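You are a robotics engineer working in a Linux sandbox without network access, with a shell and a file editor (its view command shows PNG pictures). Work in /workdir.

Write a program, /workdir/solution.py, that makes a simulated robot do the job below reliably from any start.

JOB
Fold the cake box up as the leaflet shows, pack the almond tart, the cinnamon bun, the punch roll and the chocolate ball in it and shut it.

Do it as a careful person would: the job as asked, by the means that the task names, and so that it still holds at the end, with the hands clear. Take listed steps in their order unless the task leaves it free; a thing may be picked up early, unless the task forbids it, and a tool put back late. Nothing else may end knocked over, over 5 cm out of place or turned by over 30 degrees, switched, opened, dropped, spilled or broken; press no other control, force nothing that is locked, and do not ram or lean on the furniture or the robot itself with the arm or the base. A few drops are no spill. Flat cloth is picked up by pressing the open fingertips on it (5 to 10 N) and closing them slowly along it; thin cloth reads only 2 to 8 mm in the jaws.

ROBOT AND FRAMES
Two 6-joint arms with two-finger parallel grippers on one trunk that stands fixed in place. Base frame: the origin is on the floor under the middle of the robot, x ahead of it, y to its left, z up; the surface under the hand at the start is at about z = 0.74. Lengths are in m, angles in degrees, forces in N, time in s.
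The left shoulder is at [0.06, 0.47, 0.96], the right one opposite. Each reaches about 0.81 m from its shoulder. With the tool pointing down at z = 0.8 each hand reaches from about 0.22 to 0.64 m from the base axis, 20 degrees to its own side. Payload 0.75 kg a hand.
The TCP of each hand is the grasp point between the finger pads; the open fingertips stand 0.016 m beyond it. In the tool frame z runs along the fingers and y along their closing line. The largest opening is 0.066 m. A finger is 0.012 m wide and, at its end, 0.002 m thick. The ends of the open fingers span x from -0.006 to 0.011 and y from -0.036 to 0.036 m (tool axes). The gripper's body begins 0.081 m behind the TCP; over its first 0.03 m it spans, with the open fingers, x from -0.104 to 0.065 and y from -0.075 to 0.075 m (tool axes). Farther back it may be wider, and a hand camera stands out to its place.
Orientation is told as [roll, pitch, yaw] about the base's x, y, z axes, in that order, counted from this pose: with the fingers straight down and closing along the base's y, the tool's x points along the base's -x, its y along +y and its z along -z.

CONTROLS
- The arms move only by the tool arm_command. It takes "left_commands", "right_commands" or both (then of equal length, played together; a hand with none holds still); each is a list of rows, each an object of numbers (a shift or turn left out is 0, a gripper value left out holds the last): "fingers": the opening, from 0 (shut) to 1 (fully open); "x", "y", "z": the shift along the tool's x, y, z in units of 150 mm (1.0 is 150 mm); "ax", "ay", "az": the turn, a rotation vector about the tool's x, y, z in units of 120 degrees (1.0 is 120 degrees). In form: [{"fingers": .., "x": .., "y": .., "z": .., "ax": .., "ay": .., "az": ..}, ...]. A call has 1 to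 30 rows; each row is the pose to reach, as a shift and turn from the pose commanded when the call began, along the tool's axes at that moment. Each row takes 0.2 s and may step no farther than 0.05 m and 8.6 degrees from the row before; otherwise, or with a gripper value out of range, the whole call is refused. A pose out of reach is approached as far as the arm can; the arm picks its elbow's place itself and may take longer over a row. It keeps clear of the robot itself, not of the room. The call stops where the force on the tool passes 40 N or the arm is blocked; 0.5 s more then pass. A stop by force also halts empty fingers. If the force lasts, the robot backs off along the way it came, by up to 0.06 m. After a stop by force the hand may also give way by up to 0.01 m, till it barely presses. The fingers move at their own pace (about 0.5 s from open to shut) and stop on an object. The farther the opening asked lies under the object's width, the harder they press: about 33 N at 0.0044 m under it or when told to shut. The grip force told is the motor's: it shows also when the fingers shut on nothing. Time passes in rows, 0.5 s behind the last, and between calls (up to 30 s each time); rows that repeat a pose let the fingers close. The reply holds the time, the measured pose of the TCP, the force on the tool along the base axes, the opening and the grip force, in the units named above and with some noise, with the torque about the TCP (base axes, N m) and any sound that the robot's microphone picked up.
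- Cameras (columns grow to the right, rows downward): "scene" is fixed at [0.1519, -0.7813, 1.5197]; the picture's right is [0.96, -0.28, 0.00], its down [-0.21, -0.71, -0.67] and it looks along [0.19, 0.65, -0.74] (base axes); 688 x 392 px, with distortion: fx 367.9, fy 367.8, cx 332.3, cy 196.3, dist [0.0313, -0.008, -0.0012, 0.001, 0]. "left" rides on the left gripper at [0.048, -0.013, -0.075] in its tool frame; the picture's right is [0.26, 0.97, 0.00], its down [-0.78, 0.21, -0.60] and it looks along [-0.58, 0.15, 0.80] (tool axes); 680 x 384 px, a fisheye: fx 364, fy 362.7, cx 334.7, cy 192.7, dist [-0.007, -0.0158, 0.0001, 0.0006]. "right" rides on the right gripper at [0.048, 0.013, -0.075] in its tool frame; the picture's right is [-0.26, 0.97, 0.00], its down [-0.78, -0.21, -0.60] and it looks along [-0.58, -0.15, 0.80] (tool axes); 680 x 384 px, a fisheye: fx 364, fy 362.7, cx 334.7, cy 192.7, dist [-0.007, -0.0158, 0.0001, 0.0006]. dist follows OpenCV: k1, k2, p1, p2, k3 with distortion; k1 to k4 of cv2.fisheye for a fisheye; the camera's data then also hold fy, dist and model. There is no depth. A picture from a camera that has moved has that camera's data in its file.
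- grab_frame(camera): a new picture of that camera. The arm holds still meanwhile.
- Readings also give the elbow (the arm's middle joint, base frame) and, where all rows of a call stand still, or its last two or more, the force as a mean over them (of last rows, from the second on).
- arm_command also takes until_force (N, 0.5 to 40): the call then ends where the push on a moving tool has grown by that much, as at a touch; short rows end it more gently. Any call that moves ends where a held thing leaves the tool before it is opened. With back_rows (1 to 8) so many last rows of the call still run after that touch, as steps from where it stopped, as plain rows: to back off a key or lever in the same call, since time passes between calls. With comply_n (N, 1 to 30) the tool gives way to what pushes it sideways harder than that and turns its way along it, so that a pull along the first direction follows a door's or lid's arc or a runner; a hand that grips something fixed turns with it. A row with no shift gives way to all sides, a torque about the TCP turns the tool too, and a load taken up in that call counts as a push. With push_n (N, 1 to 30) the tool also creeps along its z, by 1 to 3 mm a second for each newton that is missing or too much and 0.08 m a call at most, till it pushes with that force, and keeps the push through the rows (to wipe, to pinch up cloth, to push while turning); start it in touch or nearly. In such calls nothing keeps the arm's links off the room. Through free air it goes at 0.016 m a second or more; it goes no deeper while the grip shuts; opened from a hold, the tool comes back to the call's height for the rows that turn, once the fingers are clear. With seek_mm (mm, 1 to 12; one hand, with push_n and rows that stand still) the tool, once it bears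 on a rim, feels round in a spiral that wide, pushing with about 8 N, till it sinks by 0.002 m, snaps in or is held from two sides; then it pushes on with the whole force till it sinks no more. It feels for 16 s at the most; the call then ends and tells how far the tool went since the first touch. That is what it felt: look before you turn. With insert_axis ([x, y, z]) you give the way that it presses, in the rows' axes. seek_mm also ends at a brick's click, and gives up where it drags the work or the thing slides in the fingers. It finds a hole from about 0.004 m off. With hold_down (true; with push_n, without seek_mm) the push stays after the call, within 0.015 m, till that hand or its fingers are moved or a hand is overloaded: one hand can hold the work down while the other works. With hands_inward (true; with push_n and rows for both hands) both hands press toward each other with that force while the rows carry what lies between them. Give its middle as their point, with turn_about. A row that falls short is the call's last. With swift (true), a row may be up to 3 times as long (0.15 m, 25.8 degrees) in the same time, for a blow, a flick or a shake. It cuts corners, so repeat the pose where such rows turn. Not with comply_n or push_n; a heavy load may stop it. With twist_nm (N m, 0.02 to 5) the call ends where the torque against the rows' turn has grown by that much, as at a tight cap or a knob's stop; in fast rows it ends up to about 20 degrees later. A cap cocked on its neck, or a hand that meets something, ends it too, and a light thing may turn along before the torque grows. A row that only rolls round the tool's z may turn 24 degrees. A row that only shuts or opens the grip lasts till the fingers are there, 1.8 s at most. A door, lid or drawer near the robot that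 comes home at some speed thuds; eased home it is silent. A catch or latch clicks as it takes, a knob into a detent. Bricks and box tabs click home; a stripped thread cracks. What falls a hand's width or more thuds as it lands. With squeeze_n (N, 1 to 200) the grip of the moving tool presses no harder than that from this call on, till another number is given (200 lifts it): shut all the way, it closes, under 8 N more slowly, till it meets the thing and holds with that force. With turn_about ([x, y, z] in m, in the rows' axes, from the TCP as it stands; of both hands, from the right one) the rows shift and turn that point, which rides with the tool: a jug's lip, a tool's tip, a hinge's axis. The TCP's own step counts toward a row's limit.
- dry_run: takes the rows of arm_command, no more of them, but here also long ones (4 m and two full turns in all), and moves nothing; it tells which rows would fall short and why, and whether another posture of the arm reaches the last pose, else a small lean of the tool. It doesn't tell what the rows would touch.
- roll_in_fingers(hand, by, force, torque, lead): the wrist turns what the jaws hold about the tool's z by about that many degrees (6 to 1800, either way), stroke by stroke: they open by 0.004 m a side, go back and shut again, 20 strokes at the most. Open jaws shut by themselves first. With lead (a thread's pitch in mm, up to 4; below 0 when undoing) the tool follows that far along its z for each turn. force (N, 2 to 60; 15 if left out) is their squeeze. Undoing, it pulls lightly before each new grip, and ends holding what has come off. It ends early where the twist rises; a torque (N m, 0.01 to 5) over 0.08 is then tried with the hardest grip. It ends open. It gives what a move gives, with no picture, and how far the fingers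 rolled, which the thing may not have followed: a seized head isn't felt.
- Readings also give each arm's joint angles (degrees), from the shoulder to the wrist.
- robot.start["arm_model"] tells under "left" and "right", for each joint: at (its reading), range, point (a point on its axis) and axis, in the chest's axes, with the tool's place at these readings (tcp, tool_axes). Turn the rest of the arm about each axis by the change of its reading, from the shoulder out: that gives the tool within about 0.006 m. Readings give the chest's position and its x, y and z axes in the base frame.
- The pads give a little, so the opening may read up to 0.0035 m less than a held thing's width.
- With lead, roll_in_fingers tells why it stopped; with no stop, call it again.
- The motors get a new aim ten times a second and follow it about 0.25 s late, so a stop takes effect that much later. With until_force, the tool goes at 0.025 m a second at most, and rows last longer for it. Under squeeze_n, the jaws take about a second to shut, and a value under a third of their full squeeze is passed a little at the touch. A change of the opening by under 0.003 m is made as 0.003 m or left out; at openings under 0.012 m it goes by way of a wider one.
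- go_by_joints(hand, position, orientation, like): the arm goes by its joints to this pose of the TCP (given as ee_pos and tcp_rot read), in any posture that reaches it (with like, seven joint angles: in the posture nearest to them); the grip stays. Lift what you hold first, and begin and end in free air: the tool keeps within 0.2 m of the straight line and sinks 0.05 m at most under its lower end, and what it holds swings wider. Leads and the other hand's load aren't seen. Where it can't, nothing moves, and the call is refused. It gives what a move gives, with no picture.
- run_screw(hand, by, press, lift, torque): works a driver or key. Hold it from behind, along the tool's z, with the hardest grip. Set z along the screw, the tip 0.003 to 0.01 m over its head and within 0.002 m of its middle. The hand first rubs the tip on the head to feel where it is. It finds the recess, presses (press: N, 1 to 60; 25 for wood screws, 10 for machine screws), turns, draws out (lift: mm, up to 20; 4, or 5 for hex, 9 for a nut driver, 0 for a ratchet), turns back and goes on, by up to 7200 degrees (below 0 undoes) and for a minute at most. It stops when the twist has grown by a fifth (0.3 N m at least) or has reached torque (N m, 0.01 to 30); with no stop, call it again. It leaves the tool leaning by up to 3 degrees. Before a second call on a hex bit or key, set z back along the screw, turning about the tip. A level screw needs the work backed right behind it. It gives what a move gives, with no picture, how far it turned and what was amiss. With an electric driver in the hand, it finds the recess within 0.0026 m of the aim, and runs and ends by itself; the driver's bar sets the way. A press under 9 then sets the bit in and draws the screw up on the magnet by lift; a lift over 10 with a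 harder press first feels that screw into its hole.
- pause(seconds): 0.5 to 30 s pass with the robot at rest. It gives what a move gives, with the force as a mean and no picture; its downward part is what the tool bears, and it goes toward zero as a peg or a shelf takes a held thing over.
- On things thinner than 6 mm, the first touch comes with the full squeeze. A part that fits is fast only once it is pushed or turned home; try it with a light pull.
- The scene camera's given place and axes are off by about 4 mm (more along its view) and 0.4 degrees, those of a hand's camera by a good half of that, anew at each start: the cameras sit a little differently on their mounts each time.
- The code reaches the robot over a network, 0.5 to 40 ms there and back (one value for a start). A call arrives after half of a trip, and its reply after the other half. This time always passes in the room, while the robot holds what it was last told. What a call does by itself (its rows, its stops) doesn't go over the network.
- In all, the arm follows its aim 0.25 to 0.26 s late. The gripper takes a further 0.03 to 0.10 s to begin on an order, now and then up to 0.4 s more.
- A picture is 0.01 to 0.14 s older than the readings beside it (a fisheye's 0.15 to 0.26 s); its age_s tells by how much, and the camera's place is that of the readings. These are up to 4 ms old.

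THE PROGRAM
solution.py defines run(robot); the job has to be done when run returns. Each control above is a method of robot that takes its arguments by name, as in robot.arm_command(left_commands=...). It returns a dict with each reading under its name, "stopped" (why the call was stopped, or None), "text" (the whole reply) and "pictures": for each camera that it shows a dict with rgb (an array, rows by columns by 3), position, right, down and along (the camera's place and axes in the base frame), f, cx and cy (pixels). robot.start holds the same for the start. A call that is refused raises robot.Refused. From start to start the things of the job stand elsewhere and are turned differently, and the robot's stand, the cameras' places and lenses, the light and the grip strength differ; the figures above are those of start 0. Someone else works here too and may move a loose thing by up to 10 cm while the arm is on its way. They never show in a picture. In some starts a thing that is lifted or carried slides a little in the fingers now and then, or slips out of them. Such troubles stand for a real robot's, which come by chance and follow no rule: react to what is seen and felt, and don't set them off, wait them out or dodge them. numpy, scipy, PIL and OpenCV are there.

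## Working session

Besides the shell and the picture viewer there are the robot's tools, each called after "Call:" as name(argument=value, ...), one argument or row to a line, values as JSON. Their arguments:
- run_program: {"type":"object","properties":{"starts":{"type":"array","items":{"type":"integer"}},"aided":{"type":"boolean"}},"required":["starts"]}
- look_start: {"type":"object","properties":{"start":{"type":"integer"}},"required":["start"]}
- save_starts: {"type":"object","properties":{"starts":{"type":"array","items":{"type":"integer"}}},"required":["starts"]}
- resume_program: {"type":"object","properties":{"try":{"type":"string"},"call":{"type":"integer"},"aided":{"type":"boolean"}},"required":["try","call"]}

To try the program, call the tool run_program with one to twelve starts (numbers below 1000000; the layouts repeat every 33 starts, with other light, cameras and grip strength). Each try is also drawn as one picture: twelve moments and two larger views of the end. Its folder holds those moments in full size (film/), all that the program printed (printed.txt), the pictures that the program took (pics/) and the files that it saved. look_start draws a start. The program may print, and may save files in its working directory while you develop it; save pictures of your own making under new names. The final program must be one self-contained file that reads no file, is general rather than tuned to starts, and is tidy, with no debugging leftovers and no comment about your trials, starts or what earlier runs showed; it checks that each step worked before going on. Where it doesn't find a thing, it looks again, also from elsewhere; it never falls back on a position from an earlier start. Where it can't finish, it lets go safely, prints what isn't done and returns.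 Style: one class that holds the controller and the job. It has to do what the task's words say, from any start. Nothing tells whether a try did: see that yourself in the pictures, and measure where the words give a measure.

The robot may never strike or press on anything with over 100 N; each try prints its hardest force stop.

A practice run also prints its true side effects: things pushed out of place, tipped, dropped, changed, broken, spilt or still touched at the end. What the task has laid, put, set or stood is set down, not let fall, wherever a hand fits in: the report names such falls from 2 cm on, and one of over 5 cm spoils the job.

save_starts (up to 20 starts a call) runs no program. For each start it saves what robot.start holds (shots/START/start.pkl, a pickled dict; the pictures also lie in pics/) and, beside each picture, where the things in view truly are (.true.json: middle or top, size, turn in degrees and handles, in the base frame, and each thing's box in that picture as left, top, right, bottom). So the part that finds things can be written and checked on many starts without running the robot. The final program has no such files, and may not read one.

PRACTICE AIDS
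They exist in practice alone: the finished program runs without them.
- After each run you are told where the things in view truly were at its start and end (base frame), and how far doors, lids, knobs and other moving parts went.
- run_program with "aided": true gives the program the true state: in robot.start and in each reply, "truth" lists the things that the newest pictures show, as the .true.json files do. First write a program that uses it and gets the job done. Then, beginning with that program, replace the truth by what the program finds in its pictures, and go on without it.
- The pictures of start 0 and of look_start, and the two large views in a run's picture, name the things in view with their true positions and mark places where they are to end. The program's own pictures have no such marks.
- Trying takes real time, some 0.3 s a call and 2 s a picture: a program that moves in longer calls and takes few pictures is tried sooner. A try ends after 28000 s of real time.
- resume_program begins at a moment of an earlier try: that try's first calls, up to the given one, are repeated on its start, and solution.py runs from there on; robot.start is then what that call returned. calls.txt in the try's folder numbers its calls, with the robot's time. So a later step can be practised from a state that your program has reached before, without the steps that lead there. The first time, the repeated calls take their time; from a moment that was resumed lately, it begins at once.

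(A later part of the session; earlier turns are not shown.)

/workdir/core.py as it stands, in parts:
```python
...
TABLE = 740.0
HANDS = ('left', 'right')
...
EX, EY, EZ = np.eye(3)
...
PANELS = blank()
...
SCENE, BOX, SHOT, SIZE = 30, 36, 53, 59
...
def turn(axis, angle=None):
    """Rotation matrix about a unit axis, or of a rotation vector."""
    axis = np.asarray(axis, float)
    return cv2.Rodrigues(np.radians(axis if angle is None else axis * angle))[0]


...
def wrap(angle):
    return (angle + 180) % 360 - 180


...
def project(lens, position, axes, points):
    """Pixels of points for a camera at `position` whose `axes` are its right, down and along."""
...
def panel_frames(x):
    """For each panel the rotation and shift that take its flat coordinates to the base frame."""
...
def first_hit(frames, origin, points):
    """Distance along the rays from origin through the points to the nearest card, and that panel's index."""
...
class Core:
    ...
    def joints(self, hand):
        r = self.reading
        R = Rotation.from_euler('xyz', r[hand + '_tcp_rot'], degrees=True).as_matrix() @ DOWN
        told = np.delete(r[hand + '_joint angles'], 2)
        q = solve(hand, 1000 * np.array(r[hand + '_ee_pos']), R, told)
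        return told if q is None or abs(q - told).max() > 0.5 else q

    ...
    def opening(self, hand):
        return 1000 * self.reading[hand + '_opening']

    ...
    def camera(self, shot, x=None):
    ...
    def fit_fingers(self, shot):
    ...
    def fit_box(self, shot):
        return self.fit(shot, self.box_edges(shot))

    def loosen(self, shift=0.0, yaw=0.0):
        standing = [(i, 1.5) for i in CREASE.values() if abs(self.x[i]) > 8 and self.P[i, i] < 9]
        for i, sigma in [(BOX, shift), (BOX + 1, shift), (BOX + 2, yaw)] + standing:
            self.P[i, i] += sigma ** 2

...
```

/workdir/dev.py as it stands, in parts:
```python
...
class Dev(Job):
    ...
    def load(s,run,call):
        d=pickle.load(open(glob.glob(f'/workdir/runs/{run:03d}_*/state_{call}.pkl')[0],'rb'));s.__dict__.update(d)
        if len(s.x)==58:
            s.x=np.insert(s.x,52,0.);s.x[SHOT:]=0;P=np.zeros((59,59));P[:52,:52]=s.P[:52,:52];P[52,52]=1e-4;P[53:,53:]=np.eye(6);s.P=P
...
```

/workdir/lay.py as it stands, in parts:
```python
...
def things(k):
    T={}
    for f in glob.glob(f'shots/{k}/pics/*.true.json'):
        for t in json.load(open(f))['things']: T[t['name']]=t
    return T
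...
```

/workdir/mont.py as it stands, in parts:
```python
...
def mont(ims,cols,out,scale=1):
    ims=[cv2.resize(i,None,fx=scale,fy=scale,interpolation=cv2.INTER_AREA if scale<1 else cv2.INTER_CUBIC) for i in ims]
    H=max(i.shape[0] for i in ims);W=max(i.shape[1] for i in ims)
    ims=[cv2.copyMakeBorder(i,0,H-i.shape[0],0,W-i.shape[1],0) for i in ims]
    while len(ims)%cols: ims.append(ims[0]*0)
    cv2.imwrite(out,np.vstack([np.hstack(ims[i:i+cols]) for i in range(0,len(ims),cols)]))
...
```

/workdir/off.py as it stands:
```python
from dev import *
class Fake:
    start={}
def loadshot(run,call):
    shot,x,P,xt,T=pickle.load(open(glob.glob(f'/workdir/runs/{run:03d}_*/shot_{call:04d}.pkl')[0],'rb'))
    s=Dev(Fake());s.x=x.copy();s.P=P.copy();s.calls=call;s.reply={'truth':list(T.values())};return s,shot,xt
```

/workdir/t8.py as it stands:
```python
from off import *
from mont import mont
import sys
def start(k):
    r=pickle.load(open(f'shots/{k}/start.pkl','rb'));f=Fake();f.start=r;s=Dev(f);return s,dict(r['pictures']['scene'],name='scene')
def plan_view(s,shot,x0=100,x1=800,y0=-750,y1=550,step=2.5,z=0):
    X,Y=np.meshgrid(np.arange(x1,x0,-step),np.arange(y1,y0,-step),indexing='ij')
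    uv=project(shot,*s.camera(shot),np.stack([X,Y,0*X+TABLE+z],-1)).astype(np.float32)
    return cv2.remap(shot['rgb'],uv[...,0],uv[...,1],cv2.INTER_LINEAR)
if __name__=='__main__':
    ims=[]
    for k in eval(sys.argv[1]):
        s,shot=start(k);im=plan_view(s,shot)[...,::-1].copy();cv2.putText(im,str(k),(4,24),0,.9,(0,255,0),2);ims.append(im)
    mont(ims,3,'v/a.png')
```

View /workdir/v/a.png

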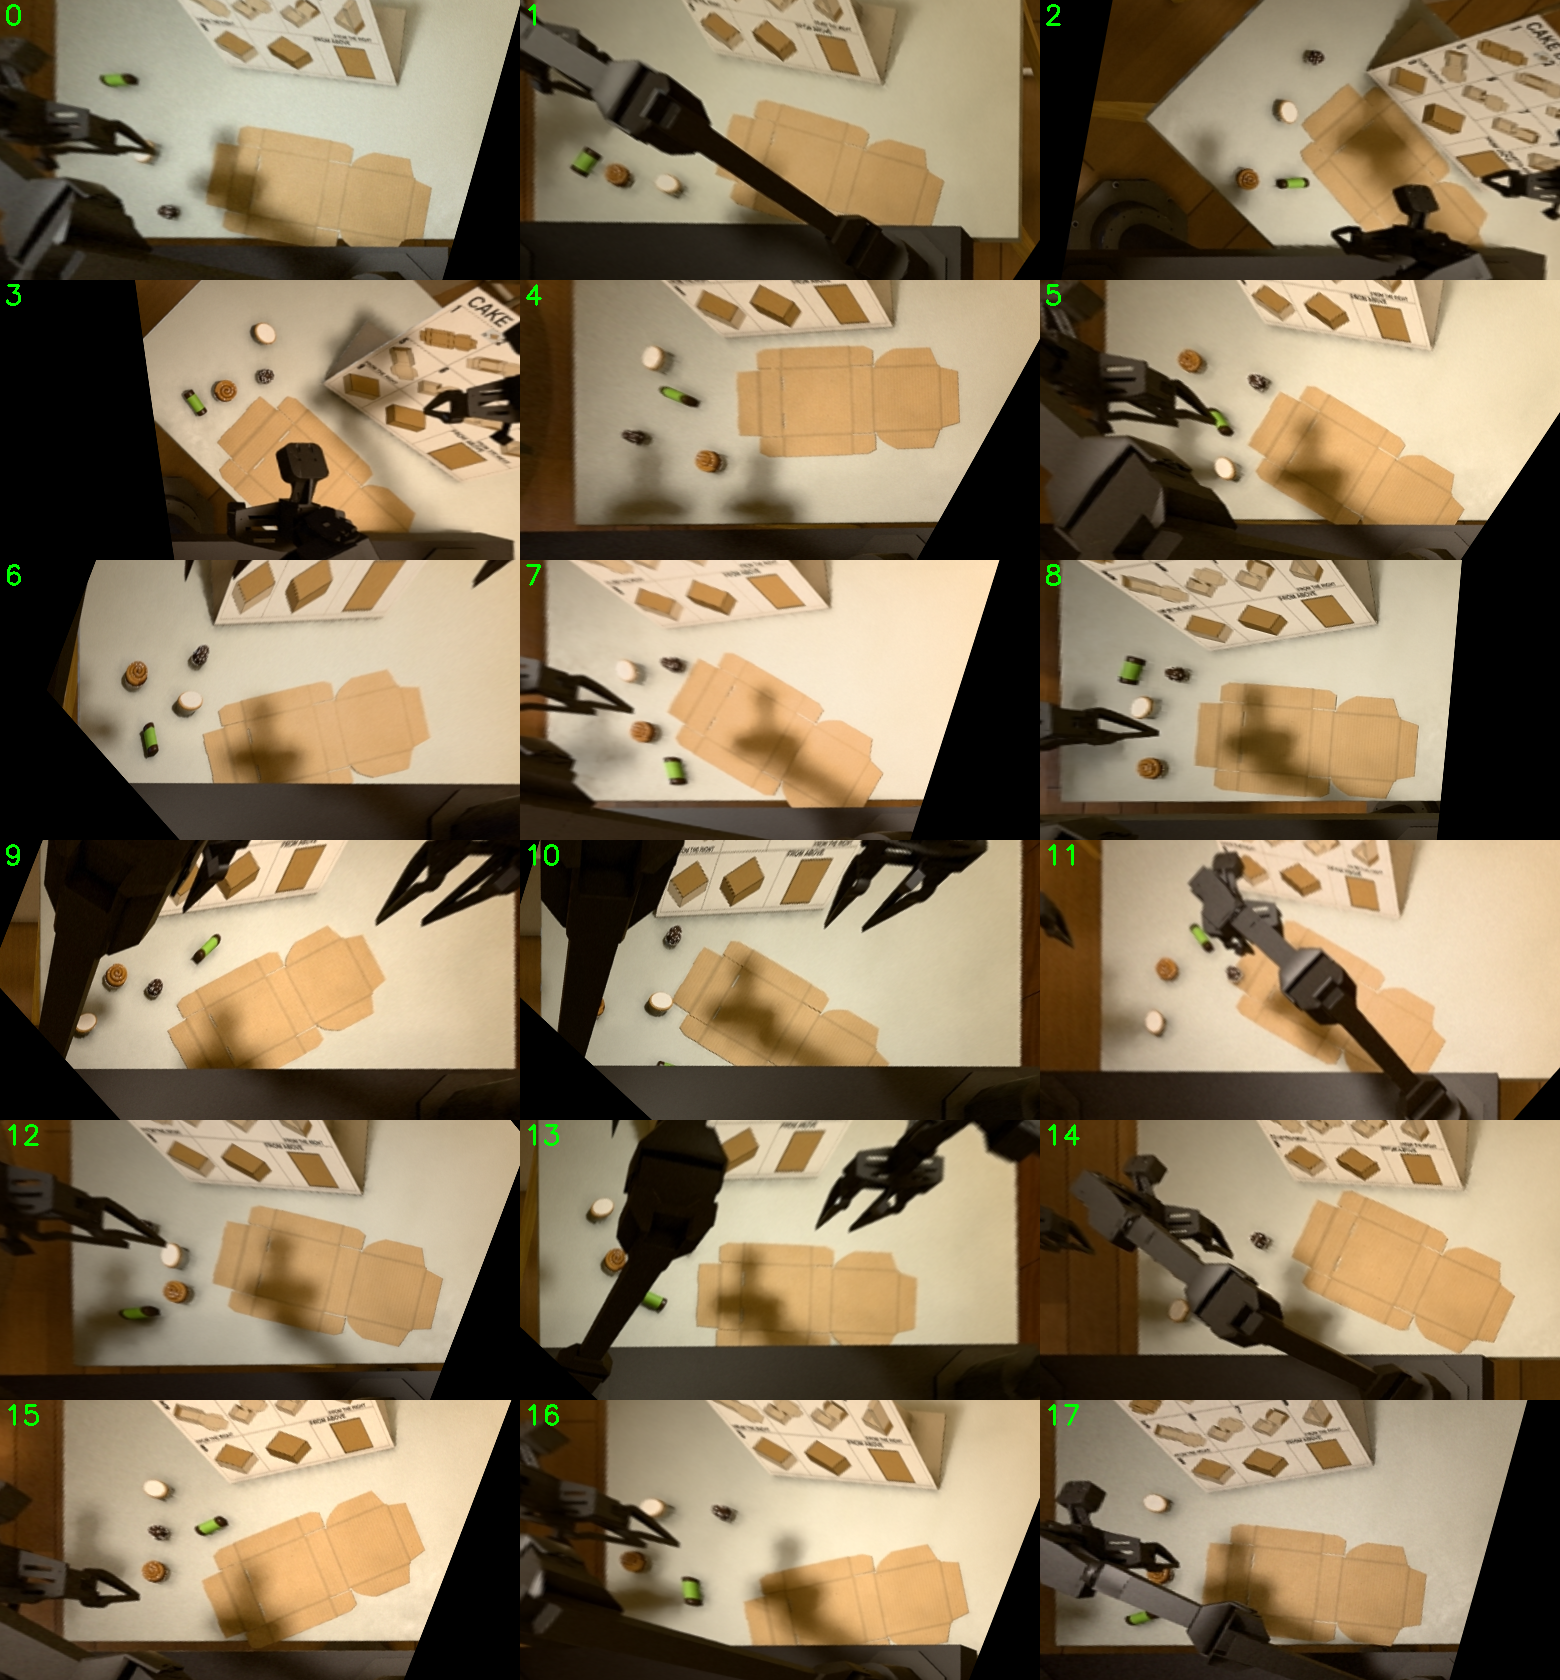

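```bash
cd /workdir && python3 - <<'E'
from off import *
from mont import mont
ims=[]
for f in sorted(glob.glob('runs/059_start28/shot_*.pkl')):
    shot=pickle.load(open(f,'rb'))[0]
    if shot['name']=='left': im=shot['rgb'][...,::-1].copy();cv2.putText(im,f[-8:-4],(4,24),0,.8,(0,255,0),2);ims.append(im)
mont(ims[:8],2,'v/a.png');print(len(ims))
E
```

```text
8
```

View /workdir/v/a.png

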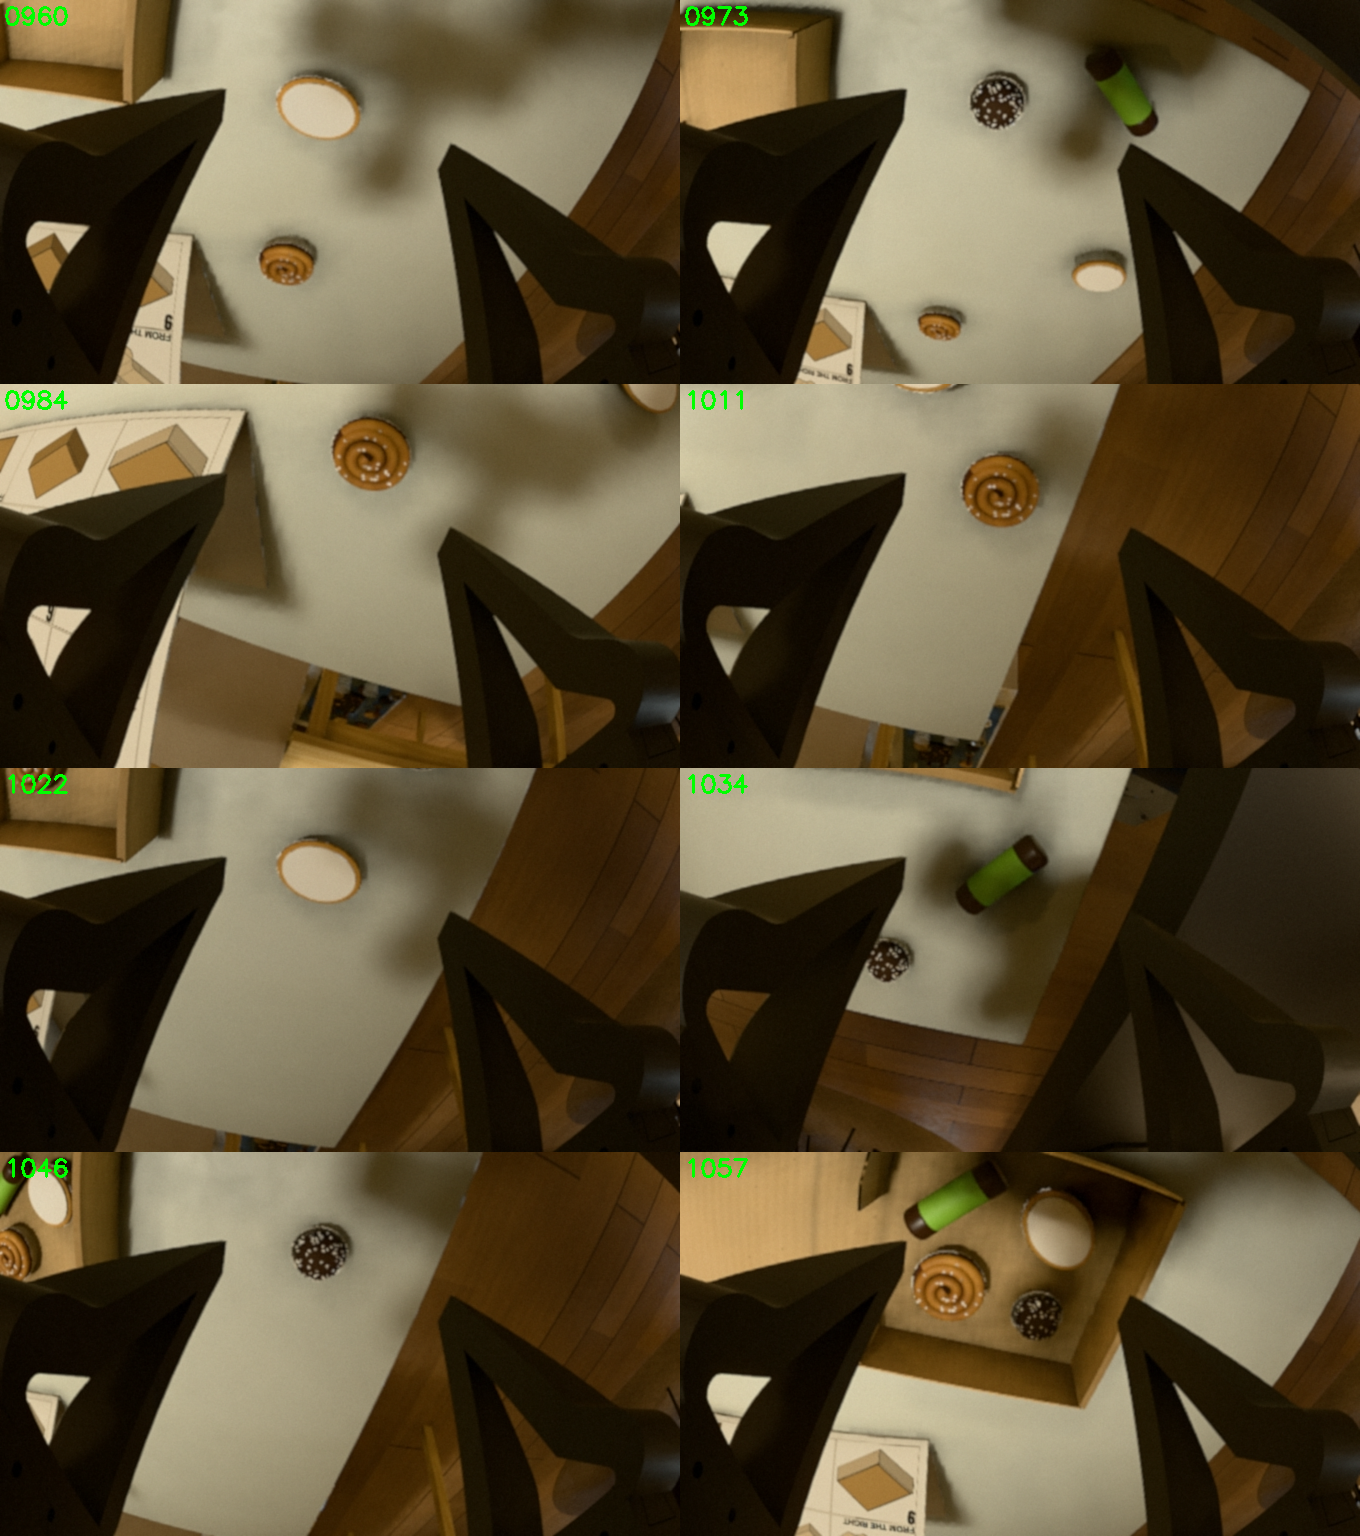

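```bash
cd /workdir && cat > t9.py <<'E'
from t8 import *
from lay import things
ims=[]
for k in range(33):
    s,shot=start(k);T=things(k);b=T['cake box']
    im=plan_view(s,shot,100,800,-750,550,5).astype(np.float32)+4
    X,Y=np.meshgrid(np.arange(800,100,-5.),np.arange(550,-750,-5.),indexing='ij')
    x=np.zeros(SIZE);x[BOX:BOX+3]=b['centre'][0]*1000,b['centre'][1]*1000,b['yaw']
    P=np.stack([X,Y,0*X+TABLE],-1).reshape(-1,3);card=(first_hit(panel_frames(x),np.array([400,0,1e6]),P)[1]>=0).reshape(X.shape)
    inn=cv2.erode(card.astype(np.uint8),np.ones((5,5)))>0;out=(cv2.dilate(card.astype(np.uint8),np.ones((15,15)))>0)&~(cv2.dilate(card.astype(np.uint8),np.ones((5,5)))>0)
    L=np.log(im);a=L[...,0]-L[...,1];c=L[...,1]-L[...,2];lum=im.mean(2);ok=lum>0.35*np.percentile(lum,90)
    f=lambda v,m:np.round(np.percentile(v[m&ok&(X>210)],[5,50,95]),2)
    np.set_printoptions(precision=2)
    print(k,'card',f(a,inn),f(c,inn),int(np.median(lum[inn&ok])),'table',f(a,out),f(c,out),int(np.median(lum[out&ok])),np.round(shot['position'],2))
E
python3 t9.py
```

```text
0 card [0.15 0.17 0.24] [0.32 0.37 0.66] 160 table [-0.02 -0.    0.04] [0.08 0.1  0.17] 199 [ 0.15 -0.78  1.52]
1 card [0.21 0.23 0.25] [0.41 0.45 0.52] 145 table [0.04 0.06 0.12] [0.17 0.2  0.29] 178 [-0.43 -1.14  1.95]
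2 card [0.23 0.25 0.35] [0.41 0.48 0.97] 131 table [0.05 0.07 0.2 ] [0.15 0.17 0.52] 174 [0.56 0.96 2.08]
3 card [0.26 0.28 0.3 ] [0.41 0.46 0.51] 159 table [0.1  0.11 0.15] [0.16 0.19 0.27] 175 [0.41 0.32 1.59]
4 card [0.24 0.25 0.27] [0.42 0.45 0.49] 158 table [0.06 0.08 0.11] [0.15 0.17 0.21] 192 [ 0.12 -0.9   1.41]
5 card [0.25 0.26 0.32] [0.42 0.46 0.75] 168 table [0.07 0.08 0.08] [0.15 0.17 0.18] 218 [ 0.09 -0.75  1.51]
6 card [0.22 0.24 0.31] [0.33 0.38 0.63] 172 table [0.05 0.06 0.12] [0.12 0.14 0.2 ] 206 [-0.14  0.46  1.36]
7 card [0.23 0.25 0.36] [0.32 0.38 0.82] 179 table [0.06 0.07 0.08] [0.11 0.13 0.14] 224 [ 0.14 -1.03  1.56]
8 card [0.22 0.23 0.3 ] [0.39 0.43 0.8 ] 154 table [0.04 0.05 0.06] [0.12 0.13 0.15] 197 [ 0.31 -0.74  1.42]
9 card [0.24 0.25 0.31] [0.4  0.43 0.67] 182 table [0.06 0.07 0.09] [0.14 0.16 0.18] 219 [-0.15  0.51  1.48]
10 card [0.21 0.23 0.31] [0.41 0.45 0.9 ] 147 table [0.03 0.04 0.06] [0.13 0.15 0.17] 199 [-0.18  0.52  1.48]
11 card [0.12 0.25 0.35] [0.12 0.38 0.72] 177 table [0.07 0.08 0.13] [0.12 0.14 0.15] 220 [-0.37 -0.79  2.26]
12 card [0.22 0.24 0.32] [0.38 0.41 0.78] 152 table [0.04 0.06 0.11] [0.12 0.13 0.22] 186 [ 0.15 -0.84  1.43]
13 card [0.2  0.22 0.3 ] [0.41 0.45 0.85] 162 table [0.02 0.04 0.07] [0.14 0.16 0.2 ] 206 [-0.31  0.7   1.7 ]
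14 card [0.25 0.26 0.27] [0.43 0.45 0.49] 169 table [0.07 0.09 0.12] [0.17 0.18 0.26] 205 [-0.24 -1.21  2.17]
15 card [0.25 0.27 0.31] [0.41 0.44 0.63] 181 table [0.07 0.08 0.1 ] [0.15 0.16 0.18] 227 [ 0.19 -0.72  1.56]
16 card [0.23 0.25 0.32] [0.4  0.44 0.78] 177 table [0.06 0.07 0.09] [0.15 0.16 0.2 ] 220 [-0.02 -1.12  1.65]
17 card [0.23 0.25 0.31] [0.37 0.41 0.68] 152 table [0.05 0.06 0.1 ] [0.11 0.13 0.15] 189 [ 0.14 -0.82  1.85]
18 card [0.26 0.29 0.33] [0.43 0.47 0.63] 181 table [0.08 0.11 0.14] [0.17 0.2  0.24] 218 [-0.22 -1.03  1.54]
19 card [0.2  0.22 0.28] [0.41 0.45 0.81] 169 table [0.02 0.03 0.04] [0.14 0.15 0.16] 226 [ 0.19 -1.22  1.57]
20 card [0.22 0.23 0.24] [0.41 0.44 0.49] 183 table [0.02 0.04 0.09] [0.15 0.17 0.27] 222 [ 0.18 -0.78  1.52]
21 card [0.22 0.24 0.3 ] [0.41 0.44 0.75] 145 table [0.03 0.05 0.08] [0.12 0.14 0.2 ] 182 [ 0.07 -0.81  1.42]
22 card [0.25 0.27 0.34] [0.41 0.44 0.79] 151 table [0.07 0.08 0.09] [0.14 0.15 0.17] 196 [ 0.   -0.76  1.4 ]
23 card [0.15 0.25 0.33] [0.36 0.44 0.79] 178 table [-0.    0.    0.06] [0.08 0.11 0.21] 249 [0.76 0.5  1.5 ]
24 card [0.12 0.22 0.24] [0.27 0.45 0.49] 157 table [0.04 0.06 0.19] [0.16 0.19 0.39] 181 [-0.7  -0.94  1.94]
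25 card [0.19 0.25 0.42] [0.4  0.47 0.93] 195 table [0.01 0.04 0.15] [0.18 0.2  0.24] 237 [ 0.06 -0.77  1.41]
26 card [0.21 0.23 0.29] [0.4  0.47 0.77] 156 table [0.04 0.05 0.09] [0.16 0.18 0.29] 191 [0.24 0.58 1.44]
27 card [0.22 0.25 0.33] [0.44 0.5  0.94] 119 table [0.04 0.06 0.25] [0.17 0.2  0.49] 143 [0.23 0.64 1.36]
28 card [0.21 0.23 0.32] [0.41 0.46 0.94] 175 table [0.03 0.04 0.07] [0.15 0.17 0.19] 232 [ 0.25 -1.26  1.59]
29 card [0.26 0.27 0.3 ] [0.42 0.45 0.53] 160 table [0.08 0.1  0.15] [0.15 0.17 0.29] 195 [ 0.16 -0.88  1.54]
30 card [0.23 0.26 0.37] [0.4  0.49 1.03] 130 table [0.06 0.07 0.08] [0.14 0.16 0.17] 183 [0.47 0.68 1.4 ]
31 card [0.03 0.09 0.35] [0.41 0.44 0.67] 215 table [-0.    0.    0.14] [0.04 0.1  0.26] 250 [ 0.1  -1.2   1.56]
32 card [0.17 0.26 0.34] [0.16 0.35 0.59] 184 table [0.09 0.11 0.17] [0.12 0.16 0.21] 214 [0.07 0.55 1.97]
```

```bash
cd /workdir && python3 - <<'E'
s=open('core.py').read()
s=s.replace('''    def loosen(self''','''    def from_above(self, shot, corner, shape, step, height=0.0):
        """The picture as it falls on a level plane, in rows along x and columns along y; black where unseen."""
        grid = np.moveaxis(np.indices(shape), 0, -1) * step + corner
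        uv = project(shot, *self.camera(shot), np.dstack([grid, np.full(shape, TABLE + height)])).astype(np.float32)
        return cv2.remap(shot['rgb'], uv[..., 0], uv[..., 1], cv2.INTER_LINEAR).astype(np.float32)

    def spot_blank(self, shot):
        """Searches a picture for the flat blank; returns its (x, y, yaw) and the share of its area that speaks for it."""
        corner, step = np.array([-200.0, -900.0]), 6.0
        view = self.from_above(shot, corner, (210, 270), step)
        light, brown = view.mean(2), np.log((view[..., 0] + 4) / (view[..., 2] + 4))
        lit = light > 0.4 * np.percentile(light, 97)
        brown -= np.percentile(brown[light > 0.7 * np.percentile(light, 97)], 25)
        card = (np.clip((brown - 0.22) / 0.12, -1, 1) * (lit & (brown < 0.75))).astype(np.float32)
        best = (-np.inf, None)
        for yaw in range(0, 360, 3):
            shape = np.zeros((131, 131), np.uint8)
            for *_, outline in PANELS.values():
                cv2.fillPoly(shape, [np.int32((np.array(outline) @ turn(EZ, yaw)[1::-1, :2].T / step + 65) * 16)], 1, shift=4)
            pattern = 2 * shape.astype(np.float32) - cv2.dilate(shape, np.ones((11, 11)))
            _, score, _, (column, row) = cv2.minMaxLoc(cv2.matchTemplate(card, pattern, cv2.TM_CCORR))
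            if score / abs(pattern).sum() > best[0]:
                best = score / abs(pattern).sum(), np.r_[corner + (np.array([row, column]) + 65) * step, yaw]
        return best[::-1]

    def loosen(self''')
open('core.py','w').write(s)
E
cat > t10.py <<'E'
from t8 import *
from lay import things
for k in eval(sys.argv[1]):
    s,shot=start(k);T=things(k);b=T['cake box'];t0=time.time()
    tr=np.array([b['centre'][0]*1000,b['centre'][1]*1000,b['yaw']])
    place,share=s.spot_blank(shot);e=place-tr;e[2]=wrap(e[2]);t1=time.time()-t0
    s.x[BOX:BOX+3]=place;sh=s.fit_box(shot);e2=s.x[BOX:BOX+3]-tr;e2[2]=wrap(e2[2])
    out=[]
    for h in HANDS[::-1]:
        shot=dict(s.reading['pictures'][h],name=h,joints=s.joints(h),opening=s.opening(h))
        a=s.fit_fingers(shot);p,q=s.spot_blank(shot);d=p-tr;d[2]=wrap(d[2]);out.append(f'{h} fing {a:.2f} coarse {q:.2f} {d} fit {s.fit_box(shot):.2f}')
    print(k,f'{share:.2f}',e,f'{t1:.1f}s fit {sh:.2f}',e2,*out)
E
python3 t10.py "range(33)"
```

```text
0 0.74 [ 8. 12. -2.] 0.2s fit 0.84 [ 7.5  7.6 -0.3] right fing 1.00 coarse 0.50 [-4. -6. -2.] fit 1.00 left fing 0.66 coarse 0.08 [-34. 360.  19.] fit 0.65
1 0.69 [16. 10.  0.] 0.2s fit 0.88 [10.8  3.4 -0.9] right fing 1.00 coarse 0.66 [-20.  46.   0.] fit 0.93 left fing 0.80 coarse 0.09 [-98. 484.  36.] fit 0.33
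2 0.57 [17.  5.  1.] 0.2s fit 0.93 [14.6 -2.8  0.4] right fing 0.98 coarse 0.27 [-7. -1. -2.] fit 1.00 left fing 0.76 coarse 0.24 [47. 47. -2.] fit 0.97
3 0.52 [ 3. -9.  1.] 0.2s fit 0.85 [ 4.4 -2.   0.3] right fing 0.94 coarse 0.09 [21. 21. 25.] fit 1.00 left fing 0.70 coarse 0.25 [  9. -21.   4.] fit 1.00
4 0.95 [-7. 11.  2.] 0.2s fit 1.00 [-7.1  8.3  1. ] right fing 0.98 coarse 0.54 [11. -7.  2.] fit 1.00 left fing 1.00 coarse 0.17 [83. 47. 62.] fit 1.00
5 0.68 [ 5. -4. -2.] 0.2s fit 0.92 [ 3.9 -5.8 -0. ] right fing 1.00 coarse 0.51 [-7. 14. -2.] fit 0.96 left fing 0.96 coarse 0.23 [-49. -82. 169.] fit 1.00
6 0.73 [11. -5.  1.] 0.2s fit 0.81 [ 3.4 -2.2  0. ] right fing 1.00 coarse 0.49 [-25.  31.  -2.] fit 1.00 left fing 0.64 coarse 0.14 [ -13.   55. -179.] fit 1.00
7 0.76 [-3. -9.  1.] 0.2s fit 0.95 [-0.4 -3.1  0.8] right fing 1.00 coarse 0.51 [21. -3. -2.] fit 1.00 left fing 0.90 coarse 0.31 [27. -9.  4.] fit 1.00
8 0.78 [-2.  5.  2.] 0.2s fit 1.00 [-2.3  4.1  0.6] right fing 0.98 coarse 0.46 [-8. 35. -4.] fit 1.00 left fing 0.80 coarse 0.16 [ 88.  77. 110.] fit 1.00
9 0.77 [ 3.  7. -1.] 0.2s fit 0.88 [ 4.7  1.1 -0.2] right fing 1.00 coarse 0.46 [-15. -23.   2.] fit 0.99 left fing 0.76 coarse 0.15 [-21.  25. 170.] fit 1.00
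10 0.61 [ 4. -3.  0.] 0.2s fit 0.86 [ 4.7 -1.3 -0.6] right fing 1.00 coarse 0.46 [ 16. -15.   3.] fit 1.00 left fing 0.66 coarse 0.09 [-74. 315.  54.] fit 1.00
11 0.52 [ 8. -1.  0.] 0.2s fit 0.93 [10.9 -1.5  0.2] right fing 1.00 coarse 0.39 [-22.  -7.  -3.] fit 0.96 left fing 0.80 coarse 0.23 [-10.  -7. 168.] fit 0.95
12 0.86 [-6. 12.  2.] 0.2s fit 1.00 [-8.1  7.8  0.7] right fing 0.96 coarse 0.56 [-12.  42.  -1.] fit 1.00 left fing 0.80 coarse 0.26 [30. 24. -7.] fit 1.00
13 0.72 [8. 2. 0.] 0.2s fit 0.83 [9.1 2.4 0.7] right fing 0.96 coarse 0.56 [  2. -40.   3.] fit 1.00 left fing 0.50 coarse 0.07 [  20.   -4. -162.] fit 1.00
14 0.93 [8. 8. 0.] 0.2s fit 1.00 [ 7.6  6.9 -0.4] right fing 1.00 coarse 0.82 [-10. -16.  -3.] fit 1.00 left fing 0.82 coarse 0.15 [ 98.  68. 138.] fit 1.00
15 0.82 [-7. -2.  2.] 0.2s fit 0.98 [-3.3 -0.3  0.4] right fing 0.94 coarse 0.53 [11. 16.  2.] fit 0.99 left fing 0.74 coarse 0.19 [  23.  -14. -175.] fit 1.00
16 0.64 [-15.  -8.   0.] 0.2s fit 0.91 [-11.5  -2.9  -0. ] right fing 1.00 coarse 0.43 [-3. 40.  3.] fit 1.00 left fing 0.62 coarse 0.13 [   3.  -20. -174.] fit 1.00
17 0.72 [-14.  15.   1.] 0.2s fit 0.99 [-10.4  10.6   0.4] right fing 1.00 coarse 0.57 [-20.  -3.   1.] fit 0.98 left fing 0.92 coarse 0.23 [-20.   9.   1.] fit 1.00
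18 0.71 [-5.  2.  1.] 0.2s fit 1.00 [-5.4  0.7 -0.1] right fing 1.00 coarse 0.59 [37.  2. -2.] fit 1.00 left fing 0.94 coarse 0.13 [ 7. 20.  4.] fit 1.00
19 0.76 [-2. -9. -2.] 0.2s fit 0.94 [ 0. -3. -0.] right fing 1.00 coarse 0.58 [ 16. -33.   4.] fit 0.97 left fing 0.90 coarse 0.22 [ 82.  81. 121.] fit 1.00
20 0.89 [ 6.  3. -2.] 0.2s fit 0.97 [ 5.8  3.6 -0.3] right fing 1.00 coarse 0.62 [ -6. -21.   1.] fit 0.93 left fing 0.66 coarse 0.17 [  6.  51. -23.] fit 0.34
21 0.80 [-3.  1.  1.] 0.2s fit 0.97 [ 0.8  3.7 -0. ] right fing 1.00 coarse 0.55 [-21.   7.  -2.] fit 0.98 left fing 0.90 coarse 0.22 [69. 85. 61.] fit 0.87
22 0.68 [ -5. -11.  -1.] 0.2s fit 0.94 [-6.  -5.8 -0.2] right fing 1.00 coarse 0.54 [ 7. 25.  2.] fit 1.00 left fing 0.86 coarse 0.19 [-23.  -5.  -1.] fit 1.00
23 0.55 [ 1.  4. -1.] 0.2s fit 0.88 [ 0.6  0.8 -0.3] right fing 0.90 coarse 0.35 [ 13. -26.   5.] fit 1.00 left fing 0.48 coarse 0.20 [-5.  4. -1.] fit 1.00
24 0.74 [-16. -19.  -1.] 0.2s fit 1.00 [-1.8 -8.5 -0.2] right fing 1.00 coarse 0.68 [8. 5. 2.] fit 1.00 left fing 0.82 coarse 0.23 [212. 137. -64.] fit 1.00
25 0.82 [ 0. -9.  1.] 0.2s fit 1.00 [ 4.  -3.  -0.1] right fing 1.00 coarse 0.58 [12. -9.  4.] fit 1.00 left fing 1.00 coarse 0.20 [138.  45.  40.] fit 1.00
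26 0.60 [-1.  3.  2.] 0.2s fit 0.98 [-0.8  2.2  0.1] right fing 1.00 coarse 0.65 [-7. -3.  2.] fit 1.00 left fing 1.00 coarse 0.34 [ 17. -15.  -1.] fit 0.95
27 0.68 [  0. -22.   0.] 0.2s fit 0.80 [-2.2 -6.3 -0.4] right fing 0.98 coarse 0.45 [-6. 14. -3.] fit 1.00 left fing 0.64 coarse 0.15 [ 0. -4.  0.] fit 1.00
28 0.80 [-9.  9.  1.] 0.2s fit 0.89 [-7.4  3.   0.9] right fing 1.00 coarse 0.53 [ 3. 15. -2.] fit 1.00 left fing 0.90 coarse 0.29 [ 39.  21. -14.] fit 1.00
29 0.87 [-5. 13.  0.] 0.2s fit 1.00 [-3.4  7.1  0. ] right fing 0.98 coarse 0.54 [-11.   7.   3.] fit 1.00 left fing 0.82 coarse 0.18 [121.  61.  63.] fit 1.00
30 0.49 [-5. -2.  0.] 0.2s fit 1.00 [-3.1  0.3 -0.3] right fing 0.96 coarse 0.38 [-11.  -8.   3.] fit 1.00 left fing 0.90 coarse 0.22 [121.  34. 123.] fit 1.00
31 0.77 [  0. -15.   0.] 0.2s fit 1.00 [ 3.3 -7.9 -0.8] right fing 0.98 coarse 0.59 [ 6. 21.  3.] fit 1.00 left fing 0.60 coarse 0.20 [-12.  21.  -3.] fit 1.00
32 0.56 [-2. -6.  2.] 0.2s fit 0.91 [ 2.  -5.2  0.1] right fing 1.00 coarse 0.57 [-32.   6.  -1.] fit 0.97 left fing 0.94 coarse 0.18 [-8. 18. -1.] fit 1.00
```

```bash
cd /workdir && cat > t11.py <<'E'
from t8 import *
import json
rows=[]
for n in PASTRIES:
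    ims=[]
    for k in range(33):
        for cam in ('left','right'):
            T={t['name']:t for t in json.load(open(f'shots/{k}/pics/000_{cam}.true.json'))['things']}
            if n in T:
                l,t,r,b=T[n]['box'];cx,cy=(l+r)//2,(t+b)//2
                if 25<cx<655 and 25<cy<360:
                    im=cv2.imread(f'shots/{k}/pics/000_{cam}.png');im=cv2.copyMakeBorder(im,40,40,40,40,0)[cy:cy+80,cx:cx+80].copy();cv2.putText(im,str(k),(1,10),0,.35,(0,255,0));ims.append(im)
    print(n,len(ims));rows+=(ims+[ims[0]*0]*36)[:36]
mont(rows,18,'v/a.png',1.1)
E
python3 t11.py
```

```text
Traceback (most recent call last):
  File "/workdir/t11.py", line 10, in <module>
    l,t,r,b=T[n]['box'];cx,cy=(l+r)//2,(t+b)//2
            ~~~~^^^^^^^
KeyError: 'box'
```

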